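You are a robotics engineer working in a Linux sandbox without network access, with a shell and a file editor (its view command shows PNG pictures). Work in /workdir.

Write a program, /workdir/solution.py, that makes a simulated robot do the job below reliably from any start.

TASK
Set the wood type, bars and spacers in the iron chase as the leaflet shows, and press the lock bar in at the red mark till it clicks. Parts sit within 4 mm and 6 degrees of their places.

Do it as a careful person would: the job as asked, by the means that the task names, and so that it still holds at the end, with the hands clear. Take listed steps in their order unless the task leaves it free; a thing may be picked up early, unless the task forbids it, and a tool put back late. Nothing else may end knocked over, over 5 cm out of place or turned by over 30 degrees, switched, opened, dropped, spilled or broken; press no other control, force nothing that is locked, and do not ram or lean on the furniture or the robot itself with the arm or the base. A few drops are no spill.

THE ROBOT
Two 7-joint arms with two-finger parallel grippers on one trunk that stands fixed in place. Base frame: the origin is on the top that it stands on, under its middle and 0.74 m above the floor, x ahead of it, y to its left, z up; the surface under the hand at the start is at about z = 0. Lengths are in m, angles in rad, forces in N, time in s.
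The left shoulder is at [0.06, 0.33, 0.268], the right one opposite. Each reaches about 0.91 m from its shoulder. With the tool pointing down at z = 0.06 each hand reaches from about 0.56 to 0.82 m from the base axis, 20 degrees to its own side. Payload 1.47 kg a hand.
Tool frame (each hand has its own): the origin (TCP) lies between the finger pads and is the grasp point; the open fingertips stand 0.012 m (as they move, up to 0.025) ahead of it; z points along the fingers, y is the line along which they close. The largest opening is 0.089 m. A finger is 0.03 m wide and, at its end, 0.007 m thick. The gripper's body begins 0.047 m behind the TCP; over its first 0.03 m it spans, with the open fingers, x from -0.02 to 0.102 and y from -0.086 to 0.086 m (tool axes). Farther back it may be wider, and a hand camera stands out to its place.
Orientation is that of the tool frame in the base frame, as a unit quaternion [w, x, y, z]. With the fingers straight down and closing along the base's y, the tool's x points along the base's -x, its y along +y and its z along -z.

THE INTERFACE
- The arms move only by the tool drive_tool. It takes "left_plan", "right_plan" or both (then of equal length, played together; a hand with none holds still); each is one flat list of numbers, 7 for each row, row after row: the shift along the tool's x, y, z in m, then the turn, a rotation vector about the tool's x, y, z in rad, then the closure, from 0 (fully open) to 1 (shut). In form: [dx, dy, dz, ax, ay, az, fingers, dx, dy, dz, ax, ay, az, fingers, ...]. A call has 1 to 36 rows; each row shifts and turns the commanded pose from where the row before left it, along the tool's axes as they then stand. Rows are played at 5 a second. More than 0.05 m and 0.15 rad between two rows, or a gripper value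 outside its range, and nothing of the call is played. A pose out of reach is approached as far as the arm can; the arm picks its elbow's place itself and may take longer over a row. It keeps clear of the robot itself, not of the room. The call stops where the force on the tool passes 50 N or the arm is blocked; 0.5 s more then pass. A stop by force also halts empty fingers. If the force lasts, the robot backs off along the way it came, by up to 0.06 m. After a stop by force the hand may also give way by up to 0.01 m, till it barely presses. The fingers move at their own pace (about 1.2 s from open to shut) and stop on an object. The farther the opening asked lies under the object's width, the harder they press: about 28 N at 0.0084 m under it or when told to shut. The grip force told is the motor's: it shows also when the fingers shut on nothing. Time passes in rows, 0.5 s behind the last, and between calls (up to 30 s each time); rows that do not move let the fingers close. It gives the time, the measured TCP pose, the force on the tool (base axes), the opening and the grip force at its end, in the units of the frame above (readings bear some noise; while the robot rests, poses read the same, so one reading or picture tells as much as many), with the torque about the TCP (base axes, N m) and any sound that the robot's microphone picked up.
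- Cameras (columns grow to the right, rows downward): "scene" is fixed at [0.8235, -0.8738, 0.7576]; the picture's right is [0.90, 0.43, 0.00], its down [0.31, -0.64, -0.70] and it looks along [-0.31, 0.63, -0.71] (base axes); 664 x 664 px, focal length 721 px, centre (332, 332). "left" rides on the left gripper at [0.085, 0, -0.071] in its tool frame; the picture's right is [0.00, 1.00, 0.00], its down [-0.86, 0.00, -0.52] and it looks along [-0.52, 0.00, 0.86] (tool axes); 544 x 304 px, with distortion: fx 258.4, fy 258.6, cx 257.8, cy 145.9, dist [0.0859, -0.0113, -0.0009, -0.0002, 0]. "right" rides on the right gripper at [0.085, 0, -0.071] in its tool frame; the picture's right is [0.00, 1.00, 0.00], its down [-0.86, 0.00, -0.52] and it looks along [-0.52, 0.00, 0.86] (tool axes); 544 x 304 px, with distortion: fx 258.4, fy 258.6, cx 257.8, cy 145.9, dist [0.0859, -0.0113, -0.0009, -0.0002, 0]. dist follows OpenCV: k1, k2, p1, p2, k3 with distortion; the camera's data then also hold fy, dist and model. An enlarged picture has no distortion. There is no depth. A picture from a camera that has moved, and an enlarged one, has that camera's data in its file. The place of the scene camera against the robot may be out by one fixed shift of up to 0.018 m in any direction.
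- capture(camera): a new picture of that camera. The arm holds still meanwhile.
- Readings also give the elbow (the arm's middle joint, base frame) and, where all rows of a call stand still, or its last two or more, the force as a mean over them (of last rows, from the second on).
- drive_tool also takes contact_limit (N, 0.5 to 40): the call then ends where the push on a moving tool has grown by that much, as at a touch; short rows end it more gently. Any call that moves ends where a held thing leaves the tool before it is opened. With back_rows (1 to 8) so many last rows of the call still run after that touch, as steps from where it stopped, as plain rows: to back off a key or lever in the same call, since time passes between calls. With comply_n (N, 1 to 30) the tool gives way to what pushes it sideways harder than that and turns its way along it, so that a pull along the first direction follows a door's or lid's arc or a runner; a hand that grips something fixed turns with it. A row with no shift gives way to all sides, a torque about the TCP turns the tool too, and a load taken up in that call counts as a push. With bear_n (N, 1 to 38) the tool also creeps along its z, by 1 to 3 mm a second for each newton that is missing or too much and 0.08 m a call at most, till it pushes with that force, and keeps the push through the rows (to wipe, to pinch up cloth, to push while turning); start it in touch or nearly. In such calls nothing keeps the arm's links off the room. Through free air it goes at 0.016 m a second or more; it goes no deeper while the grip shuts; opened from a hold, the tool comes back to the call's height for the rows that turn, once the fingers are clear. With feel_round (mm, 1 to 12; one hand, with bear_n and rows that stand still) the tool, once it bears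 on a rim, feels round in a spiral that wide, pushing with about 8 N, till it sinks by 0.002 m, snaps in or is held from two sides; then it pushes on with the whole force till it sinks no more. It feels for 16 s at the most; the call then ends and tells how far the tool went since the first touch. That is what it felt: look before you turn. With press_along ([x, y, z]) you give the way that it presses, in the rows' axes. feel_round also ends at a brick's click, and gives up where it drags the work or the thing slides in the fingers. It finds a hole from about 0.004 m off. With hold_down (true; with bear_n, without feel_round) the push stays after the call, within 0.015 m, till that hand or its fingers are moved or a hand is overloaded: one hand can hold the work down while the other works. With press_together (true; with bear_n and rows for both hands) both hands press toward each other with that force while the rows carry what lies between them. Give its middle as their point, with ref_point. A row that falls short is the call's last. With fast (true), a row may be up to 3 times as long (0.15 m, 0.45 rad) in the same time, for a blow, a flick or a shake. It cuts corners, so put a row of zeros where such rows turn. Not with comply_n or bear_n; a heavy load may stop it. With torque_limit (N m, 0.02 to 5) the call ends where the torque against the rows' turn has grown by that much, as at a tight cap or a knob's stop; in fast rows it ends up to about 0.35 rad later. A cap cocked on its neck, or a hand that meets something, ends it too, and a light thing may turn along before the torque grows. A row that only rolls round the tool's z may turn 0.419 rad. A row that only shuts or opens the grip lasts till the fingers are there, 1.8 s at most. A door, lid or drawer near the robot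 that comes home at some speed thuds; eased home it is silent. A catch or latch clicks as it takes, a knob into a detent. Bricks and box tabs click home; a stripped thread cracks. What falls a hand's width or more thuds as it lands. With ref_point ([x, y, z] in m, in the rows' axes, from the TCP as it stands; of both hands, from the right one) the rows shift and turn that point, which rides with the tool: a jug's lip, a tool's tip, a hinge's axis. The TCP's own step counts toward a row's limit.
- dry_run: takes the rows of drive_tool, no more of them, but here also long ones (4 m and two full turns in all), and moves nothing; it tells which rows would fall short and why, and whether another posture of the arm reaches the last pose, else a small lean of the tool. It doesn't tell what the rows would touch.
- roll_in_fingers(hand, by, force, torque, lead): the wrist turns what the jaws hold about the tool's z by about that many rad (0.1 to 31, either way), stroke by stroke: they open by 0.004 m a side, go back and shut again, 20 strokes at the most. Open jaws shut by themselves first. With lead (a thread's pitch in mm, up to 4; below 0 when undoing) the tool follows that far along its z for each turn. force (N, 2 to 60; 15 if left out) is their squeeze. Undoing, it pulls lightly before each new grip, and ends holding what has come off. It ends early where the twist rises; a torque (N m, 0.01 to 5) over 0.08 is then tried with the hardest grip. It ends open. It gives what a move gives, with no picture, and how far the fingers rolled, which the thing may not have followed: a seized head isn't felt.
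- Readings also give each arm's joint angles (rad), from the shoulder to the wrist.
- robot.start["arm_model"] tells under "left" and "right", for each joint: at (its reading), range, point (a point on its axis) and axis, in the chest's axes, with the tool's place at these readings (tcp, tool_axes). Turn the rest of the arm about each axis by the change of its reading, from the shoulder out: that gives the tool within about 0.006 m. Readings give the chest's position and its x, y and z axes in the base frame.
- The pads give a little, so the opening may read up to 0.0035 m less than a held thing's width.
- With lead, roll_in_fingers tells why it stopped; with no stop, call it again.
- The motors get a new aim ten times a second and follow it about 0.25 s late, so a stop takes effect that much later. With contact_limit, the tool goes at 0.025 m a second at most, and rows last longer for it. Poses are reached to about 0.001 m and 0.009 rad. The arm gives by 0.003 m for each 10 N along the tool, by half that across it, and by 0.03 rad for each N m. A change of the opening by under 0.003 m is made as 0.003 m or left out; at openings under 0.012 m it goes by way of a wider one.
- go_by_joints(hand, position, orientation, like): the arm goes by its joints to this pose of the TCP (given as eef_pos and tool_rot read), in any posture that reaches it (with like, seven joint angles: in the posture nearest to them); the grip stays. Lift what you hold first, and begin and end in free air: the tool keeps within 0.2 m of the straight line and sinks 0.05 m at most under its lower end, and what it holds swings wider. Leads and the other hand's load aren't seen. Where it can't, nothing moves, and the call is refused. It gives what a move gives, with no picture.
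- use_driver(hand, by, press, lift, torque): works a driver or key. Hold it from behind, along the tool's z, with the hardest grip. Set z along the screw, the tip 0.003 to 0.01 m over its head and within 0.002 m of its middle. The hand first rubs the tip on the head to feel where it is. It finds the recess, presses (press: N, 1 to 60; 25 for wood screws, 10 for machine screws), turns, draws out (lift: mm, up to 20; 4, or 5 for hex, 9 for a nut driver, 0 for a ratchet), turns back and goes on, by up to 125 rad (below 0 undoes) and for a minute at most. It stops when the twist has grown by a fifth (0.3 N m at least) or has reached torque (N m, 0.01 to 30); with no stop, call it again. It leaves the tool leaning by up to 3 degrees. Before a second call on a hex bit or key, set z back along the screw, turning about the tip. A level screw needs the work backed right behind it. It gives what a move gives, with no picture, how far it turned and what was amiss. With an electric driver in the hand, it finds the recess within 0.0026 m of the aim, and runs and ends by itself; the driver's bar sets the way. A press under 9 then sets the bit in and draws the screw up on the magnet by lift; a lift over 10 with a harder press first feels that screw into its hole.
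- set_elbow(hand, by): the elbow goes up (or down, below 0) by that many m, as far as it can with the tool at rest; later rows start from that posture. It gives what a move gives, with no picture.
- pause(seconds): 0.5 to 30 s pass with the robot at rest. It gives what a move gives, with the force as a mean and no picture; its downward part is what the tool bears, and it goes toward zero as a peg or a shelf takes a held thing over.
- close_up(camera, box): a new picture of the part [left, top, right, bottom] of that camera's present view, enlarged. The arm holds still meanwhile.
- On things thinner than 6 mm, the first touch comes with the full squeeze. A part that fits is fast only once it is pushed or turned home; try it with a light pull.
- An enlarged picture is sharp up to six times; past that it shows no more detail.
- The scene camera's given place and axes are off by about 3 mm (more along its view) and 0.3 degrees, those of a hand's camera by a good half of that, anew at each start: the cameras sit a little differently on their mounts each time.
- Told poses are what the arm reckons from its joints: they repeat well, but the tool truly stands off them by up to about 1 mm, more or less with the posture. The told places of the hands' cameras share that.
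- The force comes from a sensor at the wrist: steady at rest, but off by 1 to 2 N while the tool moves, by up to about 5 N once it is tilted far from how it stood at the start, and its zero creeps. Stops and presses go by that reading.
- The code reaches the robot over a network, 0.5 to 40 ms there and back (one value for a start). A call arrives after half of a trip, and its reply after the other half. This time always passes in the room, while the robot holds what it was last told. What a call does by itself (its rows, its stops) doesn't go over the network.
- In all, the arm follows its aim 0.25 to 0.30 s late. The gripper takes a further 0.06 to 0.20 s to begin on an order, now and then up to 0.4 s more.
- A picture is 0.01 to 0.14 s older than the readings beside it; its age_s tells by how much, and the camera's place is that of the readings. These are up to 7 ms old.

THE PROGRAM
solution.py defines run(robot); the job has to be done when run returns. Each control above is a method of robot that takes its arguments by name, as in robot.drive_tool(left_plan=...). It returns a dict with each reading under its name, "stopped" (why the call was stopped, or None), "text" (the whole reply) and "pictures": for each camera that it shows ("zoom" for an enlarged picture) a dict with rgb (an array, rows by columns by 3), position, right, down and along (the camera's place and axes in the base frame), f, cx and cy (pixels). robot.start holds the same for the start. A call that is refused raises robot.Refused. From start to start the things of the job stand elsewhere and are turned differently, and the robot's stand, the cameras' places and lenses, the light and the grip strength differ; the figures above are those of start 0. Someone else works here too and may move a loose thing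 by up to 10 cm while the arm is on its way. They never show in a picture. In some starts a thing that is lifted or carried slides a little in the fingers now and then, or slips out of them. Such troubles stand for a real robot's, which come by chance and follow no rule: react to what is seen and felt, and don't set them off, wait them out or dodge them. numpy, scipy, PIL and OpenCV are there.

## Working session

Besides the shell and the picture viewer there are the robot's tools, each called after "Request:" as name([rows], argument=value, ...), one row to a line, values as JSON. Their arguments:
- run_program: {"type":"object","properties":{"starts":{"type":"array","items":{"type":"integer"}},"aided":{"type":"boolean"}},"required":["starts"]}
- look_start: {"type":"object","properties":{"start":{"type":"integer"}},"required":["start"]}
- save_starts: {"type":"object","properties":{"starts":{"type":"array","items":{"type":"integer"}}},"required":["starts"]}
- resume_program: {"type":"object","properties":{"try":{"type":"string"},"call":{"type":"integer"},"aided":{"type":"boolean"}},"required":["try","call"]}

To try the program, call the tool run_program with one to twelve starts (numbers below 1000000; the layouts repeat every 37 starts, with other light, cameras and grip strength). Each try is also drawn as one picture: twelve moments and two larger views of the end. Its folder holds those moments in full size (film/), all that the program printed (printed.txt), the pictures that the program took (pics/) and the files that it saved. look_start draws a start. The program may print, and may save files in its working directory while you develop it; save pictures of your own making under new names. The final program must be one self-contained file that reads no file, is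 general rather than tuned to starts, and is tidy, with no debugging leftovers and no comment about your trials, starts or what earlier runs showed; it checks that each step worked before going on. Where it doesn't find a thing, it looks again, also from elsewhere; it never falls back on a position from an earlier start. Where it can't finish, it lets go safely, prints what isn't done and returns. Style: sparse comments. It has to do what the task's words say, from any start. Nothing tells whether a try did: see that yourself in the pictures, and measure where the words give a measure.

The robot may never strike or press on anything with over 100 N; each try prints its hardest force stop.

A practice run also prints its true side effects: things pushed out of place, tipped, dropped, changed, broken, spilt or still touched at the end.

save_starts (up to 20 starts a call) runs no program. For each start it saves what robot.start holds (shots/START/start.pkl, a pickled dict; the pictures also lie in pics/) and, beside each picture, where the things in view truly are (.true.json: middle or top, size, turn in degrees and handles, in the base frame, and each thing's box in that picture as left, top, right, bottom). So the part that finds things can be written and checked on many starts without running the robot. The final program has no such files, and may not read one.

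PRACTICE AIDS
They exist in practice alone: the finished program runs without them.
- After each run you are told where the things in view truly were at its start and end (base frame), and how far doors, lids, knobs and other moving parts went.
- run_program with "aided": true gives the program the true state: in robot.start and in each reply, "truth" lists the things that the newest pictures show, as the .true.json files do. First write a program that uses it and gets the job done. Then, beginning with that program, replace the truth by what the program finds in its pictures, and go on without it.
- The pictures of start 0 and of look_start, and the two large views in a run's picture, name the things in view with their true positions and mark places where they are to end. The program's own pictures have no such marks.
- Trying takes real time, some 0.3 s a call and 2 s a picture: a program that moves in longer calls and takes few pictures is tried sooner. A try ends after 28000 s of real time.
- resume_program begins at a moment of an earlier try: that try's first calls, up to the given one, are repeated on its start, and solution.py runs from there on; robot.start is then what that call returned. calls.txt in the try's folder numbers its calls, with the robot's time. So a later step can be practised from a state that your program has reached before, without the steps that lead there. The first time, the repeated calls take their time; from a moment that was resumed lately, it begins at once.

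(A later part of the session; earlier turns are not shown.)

```bash
cd /workdir; cat src/30_picture.py src/40_fit.py src/45_things.py
```

```text
# ---------------------------------------------------------------- pictures

class Eye:
    """What is learnt about the hand camera: how it sits on its mount, and how it shows the bare table."""

    def __init__(self):
        self.offset, self.white = np.eye(4), np.zeros(3, np.float32)

    def balance(self, picture):
        logs = np.log(cv2.GaussianBlur(picture.values, (0, 0), 1.5))[picture.free > 0]
        bright = logs[logs.mean(1) >= np.median(logs.mean(1))]
        warmth = bright[:, 0] - bright[:, 2]
        self.white = np.median(bright[warmth <= np.median(warmth)], 0)


def ramp(x, none, full):
    return np.clip((x - none) / (full - none), 0, 1)


def sample(layer, pixels):
    if pixels.ndim == 2:
        return sample(layer, pixels[None])[0]
    return cv2.remap(layer, pixels.astype(np.float32), None, cv2.INTER_LINEAR, borderMode=cv2.BORDER_REPLICATE)


class Picture:
    def __init__(self, shot, eye, tcp, opening, masked=True):
        axes = Rotation.from_matrix(np.column_stack([shot["right"], shot["down"], shot["along"]])).as_matrix()
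        self.tool = pose(tcp, axes @ CAMERA_MOUNT[:3, :3].T)
        self.f, self.middle = shot["f"], np.array([shot["cx"], shot["cy"]]) - 0.5
        self.rgb, self.eye, self.opening = np.asarray(shot["rgb"], np.uint8), eye, opening
        self.fingers = moved(self.tool, finger_boxes(opening)) if masked else []

    @property
    def camera(self):
        return self.tool @ CAMERA_MOUNT @ self.eye.offset

    @property
    def origin(self):
        return self.camera[:3, 3]

    def pixels(self, points):
        seen = apply(inverse(self.camera), points)
        return self.middle + self.f * seen[..., :2] / np.maximum(seen[..., 2:], 0.01)

    @cached_property
    def rays(self):
        pixels = np.dstack(np.meshgrid(*map(np.arange, self.rgb.shape[1::-1])))
        return unit(np.dstack([(pixels - self.middle) / self.f, np.ones(self.rgb.shape[:2])])) @ self.camera[:3, :3].T

    def shows(self, points):
        pixels = self.pixels(points)
        inside = np.all((pixels > 1) & (pixels < np.array(self.rgb.shape[1::-1]) - 2), -1)
        return inside & (self.read(self.free, points) > 0.99)

    def read(self, layer, points):
        return sample(layer, self.pixels(points))

    @cached_property
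    def free(self):
        """1 where the fingers do not cover the picture."""
        free = np.ones(self.rgb.shape[:2], np.float32)
        for T, half in self.fingers:
            corners = self.pixels(apply(T, CORNERS * (half + 1.5 * MM)))
            cv2.fillConvexPoly(free, cv2.convexHull(np.clip(corners, -20000, 20000).astype(np.int32)), 0)
        return free

    @cached_property
    def values(self):
        return self.rgb.astype(np.float32) + 6

    @cached_property
    def layers(self):
        """How much each pixel looks like each material."""
        logs = np.log(cv2.GaussianBlur(self.values, (0, 0), 0.6)) - self.eye.white
        light, red, yellow = logs.mean(2), logs[..., 0] - logs[..., 1], logs[..., 1] - logs[..., 2]
        grey = ramp(red, 0.21, 0.13) * ramp(yellow, 0.24, 0.13)
        pale = ramp(yellow, 0.08, 0.16) * ramp(red, 0.28, 0.2) * ramp(yellow - red, 0, 0.05) * ramp(light, -1.35, -1.1)
        return {
            "ink": grey * ramp(light, -0.65, -1.0),
            "iron": grey * ramp(light, -0.5, -0.8),
            "amber": ramp(red, 0.16, 0.23) * ramp(yellow, 0.28, 0.4) * ramp(yellow - red, -0.02, 0.08),
            "brown": (ramp(light, -0.55, -0.8) * ramp(red, 0.11, 0.17) * ramp(yellow - red, 0.16, 0.07)
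                      * ramp(red - yellow, 0.35, 0.25)),
            "red": ramp(red - yellow, 0.22, 0.4),
            "pale": pale,
            "sheen": light + 0.4 * ramp(yellow, 0.05, 0.18)}

# ---------------------------------------------------------------- fitting shapes to pictures

class Shape:
    """Edges of a thing, each with the change of colour that is met on crossing it inward."""

    def __init__(self, solids, *edges):
        self.solids = solids
        rows = [row for group in edges for row in group]
        self.points, self.along, self.inward, self.normals, self.change = (np.array(x, float) for x in zip(*rows))


def edge(a, b, inward, normals, change, spacing):
    length = np.linalg.norm(b - a)
    count = max(1, int(length / (spacing * MM)))
    return [(a + (b - a) * (i + 0.5) / count, (b - a) / length, inward, normals, change) for i in range(count)]


def silhouette(solid, change, spacing=3):
    (T, half), axes, rows = solid, np.eye(3), []
    for i, a, b in product(range(3), (-1, 1), (-1, 1)):
        first, second = a * axes[i - 1], b * axes[i - 2]
        middle, reach = T[:3, 3] + (first + second) * half, axes[i] * (half - MM)
        rows += edge(middle - reach, middle + reach, -first - second, (first, second), change, spacing)
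    return rows


def outline(corners, height, change, spacing=3, rim=False):
    """A level polygon (mm) with its inside on the left; a rim counts only where it hides its wall."""
    corners, rows = np.c_[corners, np.full(len(corners), height)] * MM, []
    for a, b in zip(corners, np.roll(corners, -1, 0)):
        inward = np.cross(UP, unit(b - a))
        rows += edge(a, b, inward, (UP, inward if rim else -UP), change, spacing)
    return rows


def rectangle(left, front, right, back):
    return [(left, front), (right, front), (right, back), (left, back)]


def edges_seen(picture, shape, T, reach, others=()):
    """For each edge point in view: its place, the way across it, how far off it is seen, and how clearly."""
    R, origin = T[:3, :3], picture.origin
    points = apply(T, shape.points)
    facing = np.einsum("nkj,nj->nk", shape.normals, (points - origin) @ R) < 0
    keep = (facing[:, 0] != facing[:, 1]) & picture.shows(points)
    keep[keep] = ~hidden(points[keep], origin, moved(T, shape.solids) + list(others))
    points, along, change = points[keep], shape.along[keep] @ R.T, shape.change[keep]
    if not len(points):
        return points, points, np.zeros(0), np.zeros(0)
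    across = unit(np.cross(points - origin, along))
    across *= np.sign(np.sum(across * (shape.inward[keep] @ R.T), 1) + 1e-12)[:, None]
    pixel = np.linalg.norm(points - origin, axis=1).mean() / picture.f
    reach = max(reach, 1.5 * pixel)
    steps, step = np.linspace(-2 * reach, 2 * reach, 41, retstep=True)
    middle = picture.pixels(points)
    aside, ahead = (picture.pixels(points + MM * way) - middle for way in (across, along))
    lines = middle[:, None] + steps[:, None] / MM * aside[:, None]
    profile = sum(sample(picture.values, lines + k * ahead[:, None]) for k in (-0.7, 0, 0.7))
    blur = max(0.7 * pixel / step, 1.0)
    smooth, level = (cv2.GaussianBlur(profile, (0, 1), width, borderType=cv2.BORDER_REPLICATE) for width in (blur, 5 * blur))
    slope = np.gradient(smooth, axis=1) * 2.5 * blur / level
    strength = np.where(change.any(1)[:, None], np.einsum("nsc,nc->ns", slope, change), np.linalg.norm(slope, axis=2))
    before, here, after = strength[:, :-2], strength[:, 1:-1], strength[:, 2:]
    merit = np.where((here > before) & (here >= after), here, 0) * np.exp(-0.5 * (steps[1:-1] / reach) ** 2)
    best = np.arange(len(points)), merit.argmax(1)
    a, b, c = before[best], here[best], after[best]
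    offset = steps[1:-1][best[1]] + step * np.clip(0.5 * (a - c) / np.minimum(a - 2 * b + c, -1e-9), -1, 1)
    return points, across, offset, np.clip(merit[best] / 0.12, 0, 1)


def trust(offset, clearness, reach):
    return np.sqrt(clearness / (1 + (offset / (0.5 * reach)) ** 2))


def fingertips(opening):
    y, z, x, rows = opening / 2, tip_ahead(opening) - 2 * MM, FINGER_HALF_WIDTH + 0.2 * MM, []
    for side in (-1, 1):
        rows += edge(np.array([-11 * MM, side * y, z]), np.array([11 * MM, side * y, z]), (0, side, 0), (UP, -UP), DARKER, 0.7)
        rows += edge(np.array([x, side * (y + 3 * MM), z]), np.array([x, side * (y + 6 * MM), z]), (-1, 0, 0), (UP, -UP), DARKER, 0.15)
    return Shape([], rows)


def calibrate(eye, T, of_chase, of_fingers):
    """Fits the camera's seat on the hand together with the place of the chase."""
    def rows_of(picture, shape, at, reach, weight):
        points, across, offset, clearness = edges_seen(picture, shape, at, reach * MM)
        way, ray = across @ picture.camera[:3, :3], apply(inverse(picture.camera), points)
        own = np.c_[across, np.cross(points - T[:3, 3], across)[:, 2]] * (at is T)
        return weight * np.c_[own, -way, np.cross(way, ray), offset] * trust(offset, clearness, reach * MM)[:, None]

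    stages = [(CHASE_OUTSIDE, r) for r in (12, 9, 6, 5, 4, 3, 2, 1.5)] + [(CHASE, r) for r in (1.5, 1.5, 1, 0.8, 0.6, 0.6, 0.6)]
    for shape, reach in stages:
        firm = np.r_[0.01, 0.01, 0.01, 0.001, np.repeat([0.1, 0.3], 3) * max(reach, 1) ** 2]
        rows = [np.c_[np.diag(firm), -firm * np.r_[0, 0, 0, 0, eye.offset[:3, 3], turn_of(eye.offset)]]]
        rows += [rows_of(picture, shape, T, reach, 1) for picture in of_chase]
        rows += [rows_of(picture, fingertips(picture.opening), picture.tool, min(reach, 3), 3) for picture in of_fingers]
        rows = np.vstack(rows)
        x = np.linalg.lstsq(rows[:, :-1], rows[:, -1], rcond=None)[0]
        T = pose(T[:3, 3] + x[:3], turn(x[3] * UP) @ T[:3, :3])
        eye.offset = eye.offset @ pose(x[4:7], x[7:])
    return T


FREE, LEVEL, FLAT = np.zeros((0, 6)), np.eye(6)[3:5], np.eye(6)[2:5]


def fit(shape, T, pictures, reaches, others=(), held=FREE):
    """Moves a pose till the shape's edges lie on those in the pictures, but not along the held twists."""
    firm = np.vstack([np.diag(np.repeat([0.3, 0.01], 3)), 100 * held])
    for reach in reaches:
        rows = [np.c_[firm, np.zeros(len(firm))]]
        for picture in pictures:
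            points, across, offset, clearness = edges_seen(picture, shape, T, reach * MM, others)
            rows.append(np.c_[across, np.cross(points - T[:3, 3], across), offset]
                        * trust(offset, clearness, reach * MM)[:, None])
        rows = np.vstack(rows)
        x = np.linalg.lstsq(rows[:, :-1], rows[:, -1], rcond=None)[0]
        T = pose(T[:3, 3] + x[:3], turn(x[3:]) @ T[:3, :3])
    return T


def support(shape, T, pictures, others=(), reach=1.0):
    """The share of the edges in view that the pictures show where they should be, and their number."""
    found = [edges_seen(picture, shape, T, reach * MM, others)[2:] for picture in pictures] + [([], [])]
    offset, clearness = (np.concatenate(x) for x in zip(*found))
    hits = np.minimum(2 * clearness, 1) * np.exp(-0.5 * (offset / (0.8 * reach * MM)) ** 2)
    return hits.sum() / max(len(hits), 1), len(hits)

# ---------------------------------------------------------------- the things of the job

ANY, LIGHTER, DARKER, IRON = (0, 0, 0), (0.3, 0.6, 0.1), (-0.3, -0.6, -0.1), (-0.3, -1, 0.9)
INKED, AMBER, BROWN, RED = (-0.7, -0.3, 0), (0.7, 0, -0.7), (0.4, -0.4, -0.6), (0.5, -0.9, 0)

# The chase's frame lies on the middle of its floor: x along the rows, y away from the red mark.
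RIM, HALF_ROW, HALF_DEPTH = 13 * MM, 75 * MM, 81 * MM
CHASE_BODY = box([-89, -95, -5], [89, 95, 13])
WALLS = [box([-89, -95, -5], [-75, 95, 13]), box([75, -95, -5], [89, 95, 13]),
         box([-89, -95, -5], [89, -81, 13]), box([-89, 81, -5], [89, 95, 13])]
BRASS = [box([side * 76, -80, 0], [side * 88.5, -61, 13.1]) for side in (-1, 1)]
CHASE_OUTSIDE = Shape(WALLS, silhouette(CHASE_BODY, IRON, 4))
CHASE = Shape(WALLS, [row for row in silhouette(CHASE_BODY, DARKER, 4) if row[0][2] > 0],
              outline(rectangle(-75, -81, 75, 81), 0, LIGHTER, 4),
              outline(rectangle(-75, -81, 75, 81), 13, LIGHTER, 4, rim=True),
              outline(rectangle(-40.3, -92.3, 40.3, -83.7), 13, RED))

# Width of each block and the mirrored face of its letter as seen from above, in mm.
TYPE = {
    "O": (26.8, "0,20.7 -3.9,20.3 -7.7,18.6 -10.3,15.4 -11.5,11 -11.5,-11 -10.3,-15.4 -7.7,-18.6 -3.9,-20.3 0,-20.7 "
                "3.9,-20.3 7.7,-18.6 10.3,-15.4 11.5,-11 11.5,11 10.3,15.4 7.7,18.6 3.9,20.3 | "
                "0,13.4 1.7,12.6 2.3,10.5 2.3,-10.5 1.7,-12.6 0,-13.4 -1.7,-12.6 -2.3,-10.5 -2.3,10.5 -1.7,12.6"),
    "P": (26.8, "-1.7,20.7 -6.1,19.7 -9,17.6 -10.9,13.6 -11.4,10.4 -11.4,5.9 -10.2,0.3 -8.6,-2 -6.1,-3.5 -2,-4.2 "
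                "2.2,-4.2 2.2,-20.7 11.4,-20.7 11.4,20.7 | 2.2,13.2 2.2,3.2 -0.8,3.5 -2.1,5.5 -2.1,10.7 -0.8,12.9"),
    "E": (23.2, "9.7,20.7 -9,20.7 -9,12.9 0.2,12.9 0.2,4.5 -8.6,4.5 -8.6,-3.2 0.2,-3.2 0.2,-12.8 -9.7,-12.8 "
                "-9.7,-20.7 9.7,-20.7"),
    "N": (27.0, "-11.5,20.7 -11.5,-20.7 -2.3,-20.7 2.2,-1 2.6,-20.7 11.5,-20.7 11.5,20.7 2.3,20.7 -2.2,1 -2.6,20.7"),
    "S": (26.6, "1.7,20.7 -2.2,20.6 -7,19.1 -9.8,16 -10.9,12.4 -11,8.8 -1.8,8.8 -1.7,12.1 0.3,13.4 2.3,12 2,9.6 "
                "-6.9,1.3 -10.3,-3.2 -11.4,-6.7 -11.3,-11.1 -9.6,-16.6 -7,-19.3 -2.2,-20.7 4.3,-20.2 7.9,-18.6 "
                "10.4,-15.4 11.3,-11.2 11.3,-5.3 2.4,-5.3 2.3,-11.8 0,-13.5 -2.1,-12 -2.2,-8 1.2,-3.4 7.1,1.6 "
                "10.1,5.2 11.2,8.5 11.1,12.6 9.5,16.9 6.5,19.5"),
    "T": (24.7, "10.3,20.7 -10.3,20.7 -10.3,12.9 -4.7,12.9 -4.7,-20.7 4.7,-20.7 4.7,12.9 10.3,12.9"),
    "U": (26.7, "-11.4,20.7 -11.4,-10.8 -10.5,-14.8 -7.9,-18.5 -4.2,-20.3 0,-20.7 4.2,-20.3 7.9,-18.5 10.5,-14.8 "
                "11.4,-10.8 11.4,20.7 2.4,20.7 2.4,-10.7 1.6,-12.7 0,-13.3 -1.6,-12.7 -2.4,-10.7 -2.4,20.7"),
    "D": (27.1, "11.6,20.7 -2.6,20.7 -6.1,19.9 -9,18.2 -10.8,15.4 -11.6,11.5 -11.6,-11.5 -10.6,-15.4 -8.6,-18.4 "
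                "-6.1,-19.9 -2.6,-20.7 11.6,-20.7 | 2.3,13.5 2.3,-13.5 -0.8,-13.3 -2.3,-11.3 -2.3,11.3 -0.8,13.3"),
    "I": (14.0, "-4.5,20.7 -4.5,-20.7 4.5,-20.7 4.5,20.7"),
}


def skin(solid, spacing=4 * MM):
    """Points spread over the faces of a box, with the faces' normals and the area that each stands for."""
    (T, half), rows = solid, []
    counts = np.round(2 * half / spacing)
    for i, side in product(range(3), (-1, 1)):
        ticks = [h * (2 * np.arange(n) + 1 - n) / n for h, n in zip(half, counts)]
        ticks[i] = [side * half[i]]
        area = np.delete(2 * half / counts, i).prod()
        rows += [(apply(T, point), side * np.eye(3)[i], area) for point in product(*ticks)]
    return [np.array(x) for x in zip(*rows)]


class Kind:
    """A sort of part, in a frame at its middle whose axes are those of the chase once it is set."""

    def __init__(self, name, size):
        self.name, self.size, self.half = name, np.array(size) * MM, np.array(size) * MM / 2
        self.letter, self.long, self.two_way = name in TYPE, size[0] > 100, name not in tuple("PESTUD")
        self.material = {"spacer": "pale", "bar": "brown", "lock": "red"}.get(name, "amber")
        x, y, z = np.array(size) / 2
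        self.solids = [box([-x, -y, -z], [x, y, z])]
        body = box([-x, -y, -z], [x, y, z - 3 * self.letter])
        if self.letter:
            self.face = [np.array([xy.split(",") for xy in loop.split()], float) for loop in TYPE[name][1].split("|")]
            relief = box([*self.face[0].min(0), z - 3], [*self.face[0].max(0), z])
            edges = [outline(loop, z, INKED, 2.5) for loop in self.face]
            self.shape, self.top = Shape([body, relief], silhouette(body, AMBER), *edges), Shape([body, relief], *edges)
            self.grid = np.array(list(product(np.arange(-x + 0.3, x, 0.8), np.arange(-y + 0.3, y, 0.8), [z]))) * MM
            self.inked = self.inks(self.grid[:, 0], self.grid[:, 1])
            self.margins = np.array(list(product(np.linspace(-0.6 * x, 0.6 * x, 7), (0.7 - y, y - 0.7), [z - 3]))) * MM, UP
        elif name == "lock":
            self.solids = [box([-x, -y, -z], [x, y, 13 - z]), box([-40, -6, 13 - z], [40, 6, z])]
            body = self.solids[1]
            self.shape = self.top = Shape(self.solids, silhouette(body, RED, 2),
                                          outline(rectangle(-x, -y, x, y), 13 - z, ANY, 4))
        else:
            self.shape = self.top = Shape(self.solids, silhouette(body, BROWN if self.long else ANY),
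                                          outline(rectangle(-x, -y, x, y), z, ANY, 6 if self.long else 3))
        self.skin = skin(body)

    def inks(self, x, y, blur=MM):
        """How much ink the letter's face has at these places."""
        sheet = np.zeros((400, 400), np.float32)
        cv2.fillPoly(sheet, [np.round(loop * 5 + 200).astype(np.int32) for loop in self.face], 1)
        sheet = cv2.blur(sheet, (round(blur / MM * 5),) * 2)
        return ndimage.map_coordinates(sheet, [y / MM * 5 + 200, x / MM * 5 + 200], order=1)


KINDS = {name: Kind(name, (width, 45, 23)) for name, (width, _) in TYPE.items()}
KINDS.update(spacer=Kind("spacer", (21, 45, 17)), bar=Kind("bar", (148, 16, 17)), lock=Kind("lock", (148, 20, 22)))
```

```bash
cd /workdir; cat src/50_find.py src/55_hunt.py
```

```text
# ---------------------------------------------------------------- finding things

CELL = 2 * MM
HALF_TURN = pose(rotation=np.pi * UP)
ON_SIDE, ON_END = pose(rotation=np.pi / 2 * Y_AXIS), pose(rotation=np.pi / 2 * X_AXIS)
ROLLED = {"spacer": [ON_SIDE], "lock": [pose([0, side * 6.5 * MM, 0], side * np.pi / 2 * X_AXIS) for side in (-1, 1)]}


class Part:
    def __init__(self, kind, T, score=1.0):
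        self.kind, self.T, self.score = kind, T, score

    @property
    def place(self):
        return self.T[:3, 3]

    @property
    def solids(self):
        return moved(self.T, self.kind.solids)

    @property
    def flat(self):
        return np.abs(self.T[2, :3]).max() > 0.99999

    @property
    def toppled(self):
        return tilt_of(self.T) > 35 * DEG


def solids_of(parts):
    return [solid for part in parts for solid in part.solids]


def stencil_axes(reach, angle, cell=CELL):
    """The x and y, in mm, of a square stencil's cells in a frame turned by the angle."""
    y, x = np.mgrid[-reach:reach + 1, -reach:reach + 1] * cell / MM
    return x * np.cos(angle) + y * np.sin(angle), y * np.cos(angle) - x * np.sin(angle)


def within(x, y, half_x, half_y):
    return ramp(np.abs(x), half_x + 1, half_x - 1) * ramp(np.abs(y), half_y + 1, half_y - 1)


def contrast(plus, minus):
    return plus / plus.sum() - minus / minus.sum()


def stencil(name, angle):
    """The kernels, one a layer, that answer to a thing seen from above."""
    if name in TYPE:
        x, y = stencil_axes(16, angle)
        ink = KINDS[name].inks(x * MM, y * MM)
        return [contrast(ink, within(x, y, KINDS[name].half[0] / MM + 3, 25.5) * (1 - ink))]
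    if name in ("spacer", "spacer's end"):
        x, y = stencil_axes(14, angle)
        half = np.array((10.5, 22.5) if name == "spacer" else (11.5, 9.3))
        down, right = np.gradient(within(x, y, *half))
        total, inside = np.hypot(down, right).sum(), within(x, y, *half - 4.5)
        return [down / total, right / total, -0.7 * inside / inside.sum()]
    if name == "chase":
        x, y = stencil_axes(32, angle, 2.5 * CELL)
        body, mark = within(x, y, 89, 95), within(x, y + 88, 40, 6)
        return [contrast(body - within(x, y, 75, 81), within(x, y, 105, 111) - within(x, y, 93, 99)), 0.5 * mark / mark.sum()]
    length, width = {"bar": (74, 8), "lock": (40, 6)}[name]
    x, y = stencil_axes(max(length, width) // 2 + 8, angle)
    ends = within(x, y, length + 9, width) - within(x, y, length + 2, width)
    flanks = within(x, y, length, width + 10) - within(x, y, length, width + 4)
    return [contrast(within(x, y, length, width), ends / ends.sum() + flanks / flanks.sum())]


@lru_cache(None)
def stencils(names, step):
    labels = [(name, angle * DEG) for name in names
              for angle in range(0, 360 if name in ("P", "E", "T", "U", "chase") else 180, step)]
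    return labels, np.array([stencil(*label) for label in labels], np.float32)


class Ground:
    """A picture laid out on a level plane round a point."""

    def __init__(self, picture, middle, radius, wanted, cell=CELL):
        ticks = np.arange(-radius, radius, cell)
        x, y = np.meshgrid(middle[0] + ticks, middle[1] + ticks)
        points = np.dstack([x, y, np.full_like(x, middle[2])])
        seen = picture.shows(points)
        crop = (ndimage.find_objects(seen.astype(np.uint8)) or [np.s_[:2, :2]])[0]
        self.picture, self.points, self.seen, self.cell = picture, points[crop], seen[crop], cell
        self.wanted = self.seen & wanted(self.points)
        self.blur = 0.4 * cell * picture.f / np.linalg.norm(middle - picture.origin)

    def layer(self, name, width=0.0):
        values = self.picture.read(cv2.GaussianBlur(self.picture.layers[name], (0, 0), self.blur), self.points)
        return ndimage.gaussian_filter(values * self.seen, width / self.cell)

    def search(self, names, step, layers, allowed, least):
        """The local best matches of the things' stencils as (score, name, pose), the best first."""
        labels, kernels = stencils(tuple(names), step)
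        reach = kernels.shape[-1] // 2
        padded = np.pad(np.array(layers, np.float32), ((0, 0), (reach, reach), (reach, reach)))
        windows = np.lib.stride_tricks.sliding_window_view(padded, kernels.shape[1:])[0]
        best, which = np.zeros(self.seen.shape), np.zeros(self.seen.shape, int)
        cells = np.argwhere(allowed & self.wanted)
        for first in range(0, len(cells), 300):
            at = tuple(cells[first:first + 300].T)
            scores = windows[at].reshape(len(at[0]), -1) @ kernels.reshape(len(labels), -1).T
            best[at], which[at] = scores.max(1), scores.argmax(1)
        tops = zip(*np.nonzero((best > least) & (best == ndimage.maximum_filter(best, 9))))
        found = [(best[at], labels[which[at]][0], pose(self.points[at], labels[which[at]][1] * UP)) for at in tops]
        return sorted(found, key=lambda seed: -seed[0])

    def seeds(self):
        layer = self.layer
        slope = np.array(np.gradient(layer("sheen"))) * ndimage.binary_erosion(self.seen)
        slope /= np.hypot(np.hypot(*slope), 0.05)
        inked = (layer("amber", 12 * MM) > 0.02) & (layer("ink", 8 * MM) > 0.15)
        pale = [*slope, np.hypot(*slope)], layer("pale", 6 * MM) > 0.8, 0.3
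        seeds = (self.search(TYPE, 10, [layer("ink")], inked, 0.4)
                 + self.search(["bar"], 3, [layer("brown")], layer("brown", 3 * MM) > 0.6, 0.45)
                 + self.search(["lock"], 5, [layer("red")], layer("red", 2 * MM) > 0.5, 0.45)
                 + self.search(["spacer"], 6, *pale)[:5])
        for score, _, top in self.search(["spacer's end"], 10, *pale)[:2]:
            ray = self.picture.origin - top[:3, 3]
            seeds.append((score - 0.5, "spacer", shifted(top, ray * 25 * MM / ray[2]) @ ON_END))
        return seeds


def likeness(kind, T, pictures, others):
    """How well the pictures show this letter's face at the pose; None if the face is turned away."""
    points, scores = apply(T, kind.grid), []
    for picture in pictures:
        keep = picture.shows(points) & ~hidden(points, picture.origin, others)
        if keep.mean() > 0.7 and unit(picture.origin - T[:3, 3]) @ T[:3, 2] > 0.35:
            red, inked = picture.read(picture.values, points[keep])[:, 0], kind.inked[keep]
            ink = ramp(red / np.percentile(red, 25), 2.3, 1.1)
            scores.append(np.mean((ink - ink.mean()) * (inked - inked.mean())) / (ink.std() * inked.std() + 0.003))
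    return np.mean(scores) if scores else None


def colouring(kind, T, pictures, others, surface=None):
    """The share of the part's faces in view that have its colour."""
    points, normals = surface or kind.skin[:2]
    points, normals, values = apply(T, points), normals @ T[:3, :3].T, [np.zeros(1)]
    for picture in pictures:
        keep = (np.sum(unit(picture.origin - points) * normals, 1) > 0.3) & picture.shows(points)
        keep[keep] = ~hidden(points[keep], picture.origin, moved(T, kind.shape.solids) + others)
        if keep.any():
            values.append(picture.read(picture.layers[kind.material], points[keep]))
    return np.concatenate(values).mean() if len(values) > 1 else 0.5


def judge(kind, T, pictures, others=(), shape=None):
    """A score from 0 to 1 for the claim that such a part lies at the pose."""
    others, shape = near(T[:3, 3], others, 0.11), shape or kind.shape
    share, count = support(shape, T, pictures, others)
    looks = likeness(kind, T, pictures, others) if kind.letter else None
    looks = colouring(kind, T, pictures, others) if looks is None else looks
    return min(share, looks + 0.1) * min(1.0, count / (0.3 * len(shape.points)))


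def read_letter(kind, T, pictures, others):
    """Which letter the block at the pose is and which way round, judged in the picture that shows it best."""
    def sharpness(picture):
        ray = picture.origin - T[:3, 3]
        return picture.shows(apply(T, kind.grid)).mean() ** 4 * picture.f * (ray @ T[:3, 2]) / (ray @ ray)

    best = [max(pictures, key=sharpness)]
    seen = fit(kind.shape, T, best, (1.5, 1), others)
    claims = [(KINDS[name], flip) for name in TYPE for flip in (np.eye(4), HALF_TURN)[:1 if KINDS[name].two_way else 2]]
    claims.sort(key=lambda claim: -(likeness(claim[0], seen @ claim[1], best, others) or 0))
    scores = [likeness(kind, fit(kind.shape, seen @ flip, best, (1.5, 1), others), best, others) or 0
              for kind, flip in claims[:3]]
    kind, flip = claims[np.argmax(scores)]
    return kind, T @ flip


def showing(kind, T, pictures):
    return [picture for picture in pictures if picture.shows(apply(T, kind.shape.points)).mean() > 0.3]


def settle(kind, T, pictures, others, reaches=(4, 3, 2, 1.5, 1)):
    """Refines a guess, reading a letter anew, and scores it."""
    others = near(T[:3, 3], others, 0.11)
    T = fit(kind.shape, T, pictures, reaches, others)
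    if kind.letter and likeness(kind, T, pictures, others) is not None:
        kind, T = read_letter(kind, T, pictures, others)
        T = fit(kind.shape, T, pictures, (1.5, 1, 1), others)
    return Part(kind, T, judge(kind, T, pictures, others))


def grow(kind, top, picture, pictures, others):
    """Makes a part of a seed, whose height one picture leaves open."""
    T = shifted(top, -(np.abs(top[2, :3]) @ kind.half) * UP)
    heights = T[2, 3] + np.arange(-12, 13, 4) * MM
    T = fit(kind.shape, T, [picture], (5, 4, 3), near(top[:3, 3], others, 0.11), LEVEL)
    pictures, ray = showing(kind, T, pictures), unit(T[:3, 3] - picture.origin)
    if not pictures:
        return Part(kind, T, 0.0)
    tries = [shifted(T, ray * (height - T[2, 3]) / ray[2]) for height in heights]
    T = max(tries, key=lambda T: support(kind.shape, T, pictures, reach=2.5)[0])
    return settle(kind, T, pictures, others)


def laid_flat(part, picture, pictures, fixed):
    """The part lying flat on what is under it, or None if the pictures do not bear that out."""
    T, kind, ray = part.T, part.kind, unit(part.place - picture.origin)
    axis = np.abs(T[2, :3]).argmax()
    up, rise = T[:3, axis] * np.sign(T[2, axis]), ground_under(part.place, fixed) + kind.half[axis] - T[2, 3]
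    if abs(rise) > (6 if len(pictures) > 1 else 20) * MM or up[2] < np.cos(14 * DEG):
        return None
    T = pose(part.place + ray * rise / ray[2], turn(unit(np.cross(up, UP)) * np.arccos(min(up[2], 1))) @ T[:3, :3])
    T = fit(kind.shape, T, pictures, (3, 2, 1.5, 1, 1), near(part.place, fixed, 0.11), FLAT)
    flat = Part(kind, T, judge(kind, T, pictures, fixed))
    return flat if flat.score > max(part.score - 0.18, 0.45) and clearance(flat.solids, fixed) > -2.5 * MM else None


def resting(part, picture, pictures, fixed, others):
    """The part as it rests on what is known, or None if it cannot lie there."""
    if part.score < 0.45 or clearance(part.solids, fixed) < -5 * MM:
        return None
    flat = laid_flat(part, picture, showing(part.kind, part.T, pictures), fixed)
    borne = clearance(part.solids, [solid for solid in fixed if solid[0][2, 2] > 0.99] + others) < 5 * MM
    # Grain and paint on the board look much like a spacer's edges, so a spacer has to be plain to see.
    if part.kind.name == "spacer":
        return flat if flat and flat.score > 0.7 else part if borne and part.score > 0.85 else None
    return flat or (part if borne else None)


def find_parts(pictures, middle, radius, fixed, wanted):
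    """The parts that the pictures show lying more or less flat round a point, apart from the fixed solids."""
    parts = []
    seeds = [(seed, picture) for picture in pictures for seed in Ground(picture, middle, radius, wanted).seeds()]
    seeds.sort(key=lambda x: (x[0][1] == "spacer", -x[0][0]))
    for (_, name, top), picture in seeds:
        known = solids_of(part for part in parts if part.score > 0.68)
        if near(top[:3, 3] - 5 * MM * UP, known + fixed, 3 * MM):
            continue
        part = grow(KINDS[name], top, picture, pictures, fixed + known)
        ways = ROLLED.get(name, []) if part.score < 0.8 else []
        claims = [part] + [grow(part.kind, top @ way, picture, pictures, fixed + known) for way in ways]
        claims = filter(None, (resting(claim, picture, pictures, fixed, known) for claim in claims))
        part = max(claims, key=lambda claim: claim.score - 0.08 * claim.toppled, default=None)
        rivals = [other for other in parts if part and clearance(part.solids, other.solids) < -4 * MM]
        if part and all(part.score > other.score for other in rivals):
            parts = [other for other in parts if other not in rivals] + [part]
    return parts


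# ---------------------------------------------------------------- finding what has tumbled

class Comparison:
    """A picture beside what the known things alone would show: how much of a material, and how much black."""

    def __init__(self, picture, material, scenery, parts):
        self.picture, rays, self.stacks = picture, picture.rays, {}
        self.seen = np.dstack([picture.layers[material], picture.layers["iron"]])
        self.depth, self.known = np.ones(rays.shape[:2], np.float32), np.zeros_like(self.seen)
        things = [(solid, stuff, None) for stuff, solids in scenery.items() for solid in solids]
        for solid, stuff, part in things + [(part.solids[0], part.kind.material, part) for part in parts]:
            corners = picture.pixels(apply(solid[0], CORNERS * solid[1]))[:, ::-1].clip(0, 9999).astype(int)
            crop = tuple(map(slice, corners.min(0), corners.max(0) + 2)) if part else np.s_[:, :]
            depth, colour = entry(picture.origin, rays[crop], solid), (stuff == material, stuff == "iron")
            nearer = depth < self.depth[crop]
            if part and part.kind.letter:
                x, y, z = apply(inverse(part.T), picture.origin + depth[nearer, None] * rays[crop][nearer]).T
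                ink = part.kind.inks(x, y) * (z > part.kind.half[2] - 3 * MM)
                colour = np.c_[colour[0] * (1 - ink), ink]
            self.depth[crop][nearer], self.known[crop][nearer] = depth[nearer], colour

    def blurred(self, layer, width):
        return cv2.GaussianBlur(layer, (0, 0), width * self.picture.f / np.median(self.depth))

    def surprises(self):
        """Places where much more of the material is seen than is known, as (how much, point behind it)."""
        excess = np.maximum(self.seen - cv2.dilate(self.known, np.ones((3, 3))), 0)[..., 0] * self.picture.free
        excess = self.blurred(excess, 6 * MM)
        peaks = (excess > 0.22) & (excess == cv2.dilate(excess, np.ones((31, 31))))
        return zip(excess[peaks], self.picture.origin + self.depth[peaks, None] * self.picture.rays[peaks])

    def gain(self, points, normals, ink, faces, blur):
        """How much better the picture is explained with each set of surface points, each face being lit evenly."""
        if blur not in self.stacks:
            seen, mask = self.blurred(self.seen, blur), self.seen[..., 0] + 1e-4
            amiss = np.sum((seen - self.blurred(self.known, blur)) ** 2, 2)
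            depth = cv2.dilate(self.depth, np.ones((3, 3))) * np.pad(self.picture.free[1:-1, 1:-1], 1)
            light = self.blurred(np.log(self.picture.values[..., 0] / 128) * mask, blur / 2) / self.blurred(mask, blur / 2)
            self.stacks[blur] = np.dstack([seen, amiss, depth, light])
        rays = self.picture.origin.astype(np.float32) - points
        distance = np.sqrt(np.einsum("npi,npi->np", rays, rays))
        material, black, amiss, depth, light = np.moveaxis(self.picture.read(self.stacks[blur], points), -1, 0)
        area = np.maximum(np.einsum("npi,npi->np", rays, normals), 0) / distance * (distance < depth + 2 * MM)
        weight, total, squares = ((area * material * light ** power) @ faces for power in range(3))
        uneven = np.sum(squares - total ** 2 / (weight + 1e-3), 1)
        return np.sum(area * (amiss - (material + ink - 1) ** 2 - (black - ink) ** 2), 1) - 6 * uneven


class Search:
    """Finds the poses, lying anyhow near a point, in which a part explains the pictures best."""

    def __init__(self, kind, point, comparisons, solids):
        self.kind, self.point, self.comparisons = kind, point, comparisons
        points, normals, areas = kind.skin
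        if kind.letter:
            fine = skin(kind.solids[0], 2.3 * MM)
            points, normals, areas = (np.r_[a[normals[:, 2] < 1], b[fine[1][:, 2] == 1]] for a, b in zip(kind.skin, fine))
            points[:, 2] -= (normals[:, 2] == 1) * 3 * MM * (1 - kind.inks(*points.T[:2]))
        self.points, self.areas, self.on_top = points.astype(np.float32), areas / (4 * MM) ** 2, normals[:, 2] == 1
        self.normals = (normals * self.areas[:, None]).astype(np.float32)
        self.faces = np.c_[normals > 0, normals < 0].astype(np.float32)
        self.faces[:, 2] *= not kind.letter
        self.corner, ticks = point[:2] - 0.14, np.arange(0, 0.28, CELL)
        above = np.dstack([*np.meshgrid(*(self.corner[:, None] + ticks)), np.full((len(ticks),) * 2, 0.1)])
        ground = 0.1 - np.min([entry(above, -UP, solid) for solid in near(point, solids, 0.15)], 0)
        self.ground = cv2.erode(ground.astype(np.float32), np.ones((3, 3)))

    def merit(self, turns, places, blur=MM):
        R, areas = turns.astype(np.float32).transpose(0, 2, 1), self.areas
        at, normals = self.points @ R + places[:, None].astype(np.float32), self.normals @ R
        ink = self.on_top * self.kind.inks(*self.points.T[:2], 3 * blur) if self.kind.letter else 0
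        gap = (at[..., 2] - sample(self.ground, (at[..., :2] - self.corner) / CELL)) / MM
        sunk, afloat, lying = np.maximum(-gap - 1, 0) @ areas, np.maximum(gap.min(1) - 3, 0), np.exp(-gap ** 2) @ areas
        gain = sum(each.gain(at, normals, ink, self.faces, blur) for each in self.comparisons)
        return 2 * gain / len(self.comparisons) - 0.5 * sunk - 2 * afloat + 0.2 * lying

    def merit_of(self, T):
        return self.merit(T[None, :3, :3], T[None, :3, 3])[0]

    def best(self):
        rng, count, cube = np.random.default_rng(0), 3000, Rotation.create_group("O")
        level = Rotation.from_rotvec(np.outer(rng.uniform(0, 7, count), UP)) * cube[rng.integers(24, size=count)]
        turns = (Rotation.from_rotvec(rng.normal(size=(count, 3)) * rng.choice([0, 0.3], (count, 1))) * level).as_matrix()
        toward = unit(np.mean([each.picture.origin for each in self.comparisons], 0) - self.point)
        places = self.point + np.outer(rng.uniform(5, 35, count) * MM, toward) + rng.normal(size=(count, 3)) * 7 * MM
        scores = self.merit(turns, places, 3 * MM)
        for kept, spread, blur in [(80, 1, 3)] * 8 + [(40, 0.6, 2)] * 8 + [(16, 0.35, 1)] * 8 + [(8, 0.15, 1)] * 5:
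            brood = 800 // kept
            parents = np.repeat(np.argsort(-scores)[:kept], brood)
            steps = rng.normal(size=(800, 6)) * rng.uniform(0, spread, (800, 1))
            steps[::brood] = 0
            turns = Rotation.from_rotvec(0.27 * steps[:, :3]).as_matrix() @ turns[parents]
            places = places[parents] + 4 * MM * steps[:, 3:]
            scores = self.merit(turns, places, blur * MM)
            best = scores.reshape(kept, brood).argmax(1) + np.arange(0, 800, brood)
            turns, places, scores = turns[best], places[best], scores[best]
            # Of poses that are turned alike only the best is bred on.
            y, z = turns[..., 1], turns[..., 2]
            scores -= 1000 * np.any((z @ z.T > 0.96) & (np.abs(y @ y.T) > 0.96) & (scores > scores[:, None]), 1)
        return [pose(places[i], turns[i]) for i in np.flatnonzero(scores > max(0.7 * scores.max(), 25))]


def hunt(kind, pictures, scenery, parts, wanted):
    """Looks for a part lying anyhow where the pictures show more of its material than the known things have."""
    comparisons = [Comparison(picture, kind.material, scenery, parts) for picture in pictures]
    solids = [solid for group in scenery.values() for solid in group] + solids_of(parts)
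    points, found = [], []
    for _, point in sorted((x for each in comparisons for x in each.surprises()), key=lambda x: -x[0]):
        if len(points) < 3 and wanted(point) and all(np.linalg.norm(point - other) > 0.035 for other in points):
            points.append(point)
    for search in (Search(kind, point, comparisons, solids) for point in points):
        for T in search.best():
            views, others = showing(kind, T, pictures), near(T[:3, 3], solids, 0.11)
            if not views:
                continue
            if not kind.letter and T[2, 2] < 0:
                T = T @ ON_SIDE @ ON_SIDE
            T = fit(kind.shape, T, views, (2, 1.5, 1, 1), others)
            part = Part(kind, T, judge(kind, T, views, others))
            if not part.toppled:
                part = settle(kind, T, views, others, ())
            part = laid_flat(part, views[0], views, solids) or part
            if part.score > 0.45 and clearance(part.solids, solids) > -5 * MM:
                found.append((part.score + 0.15 * part.flat + search.merit_of(part.T) / 80, part))
    return max(found, key=lambda x: x[0])[1] if found else None
```

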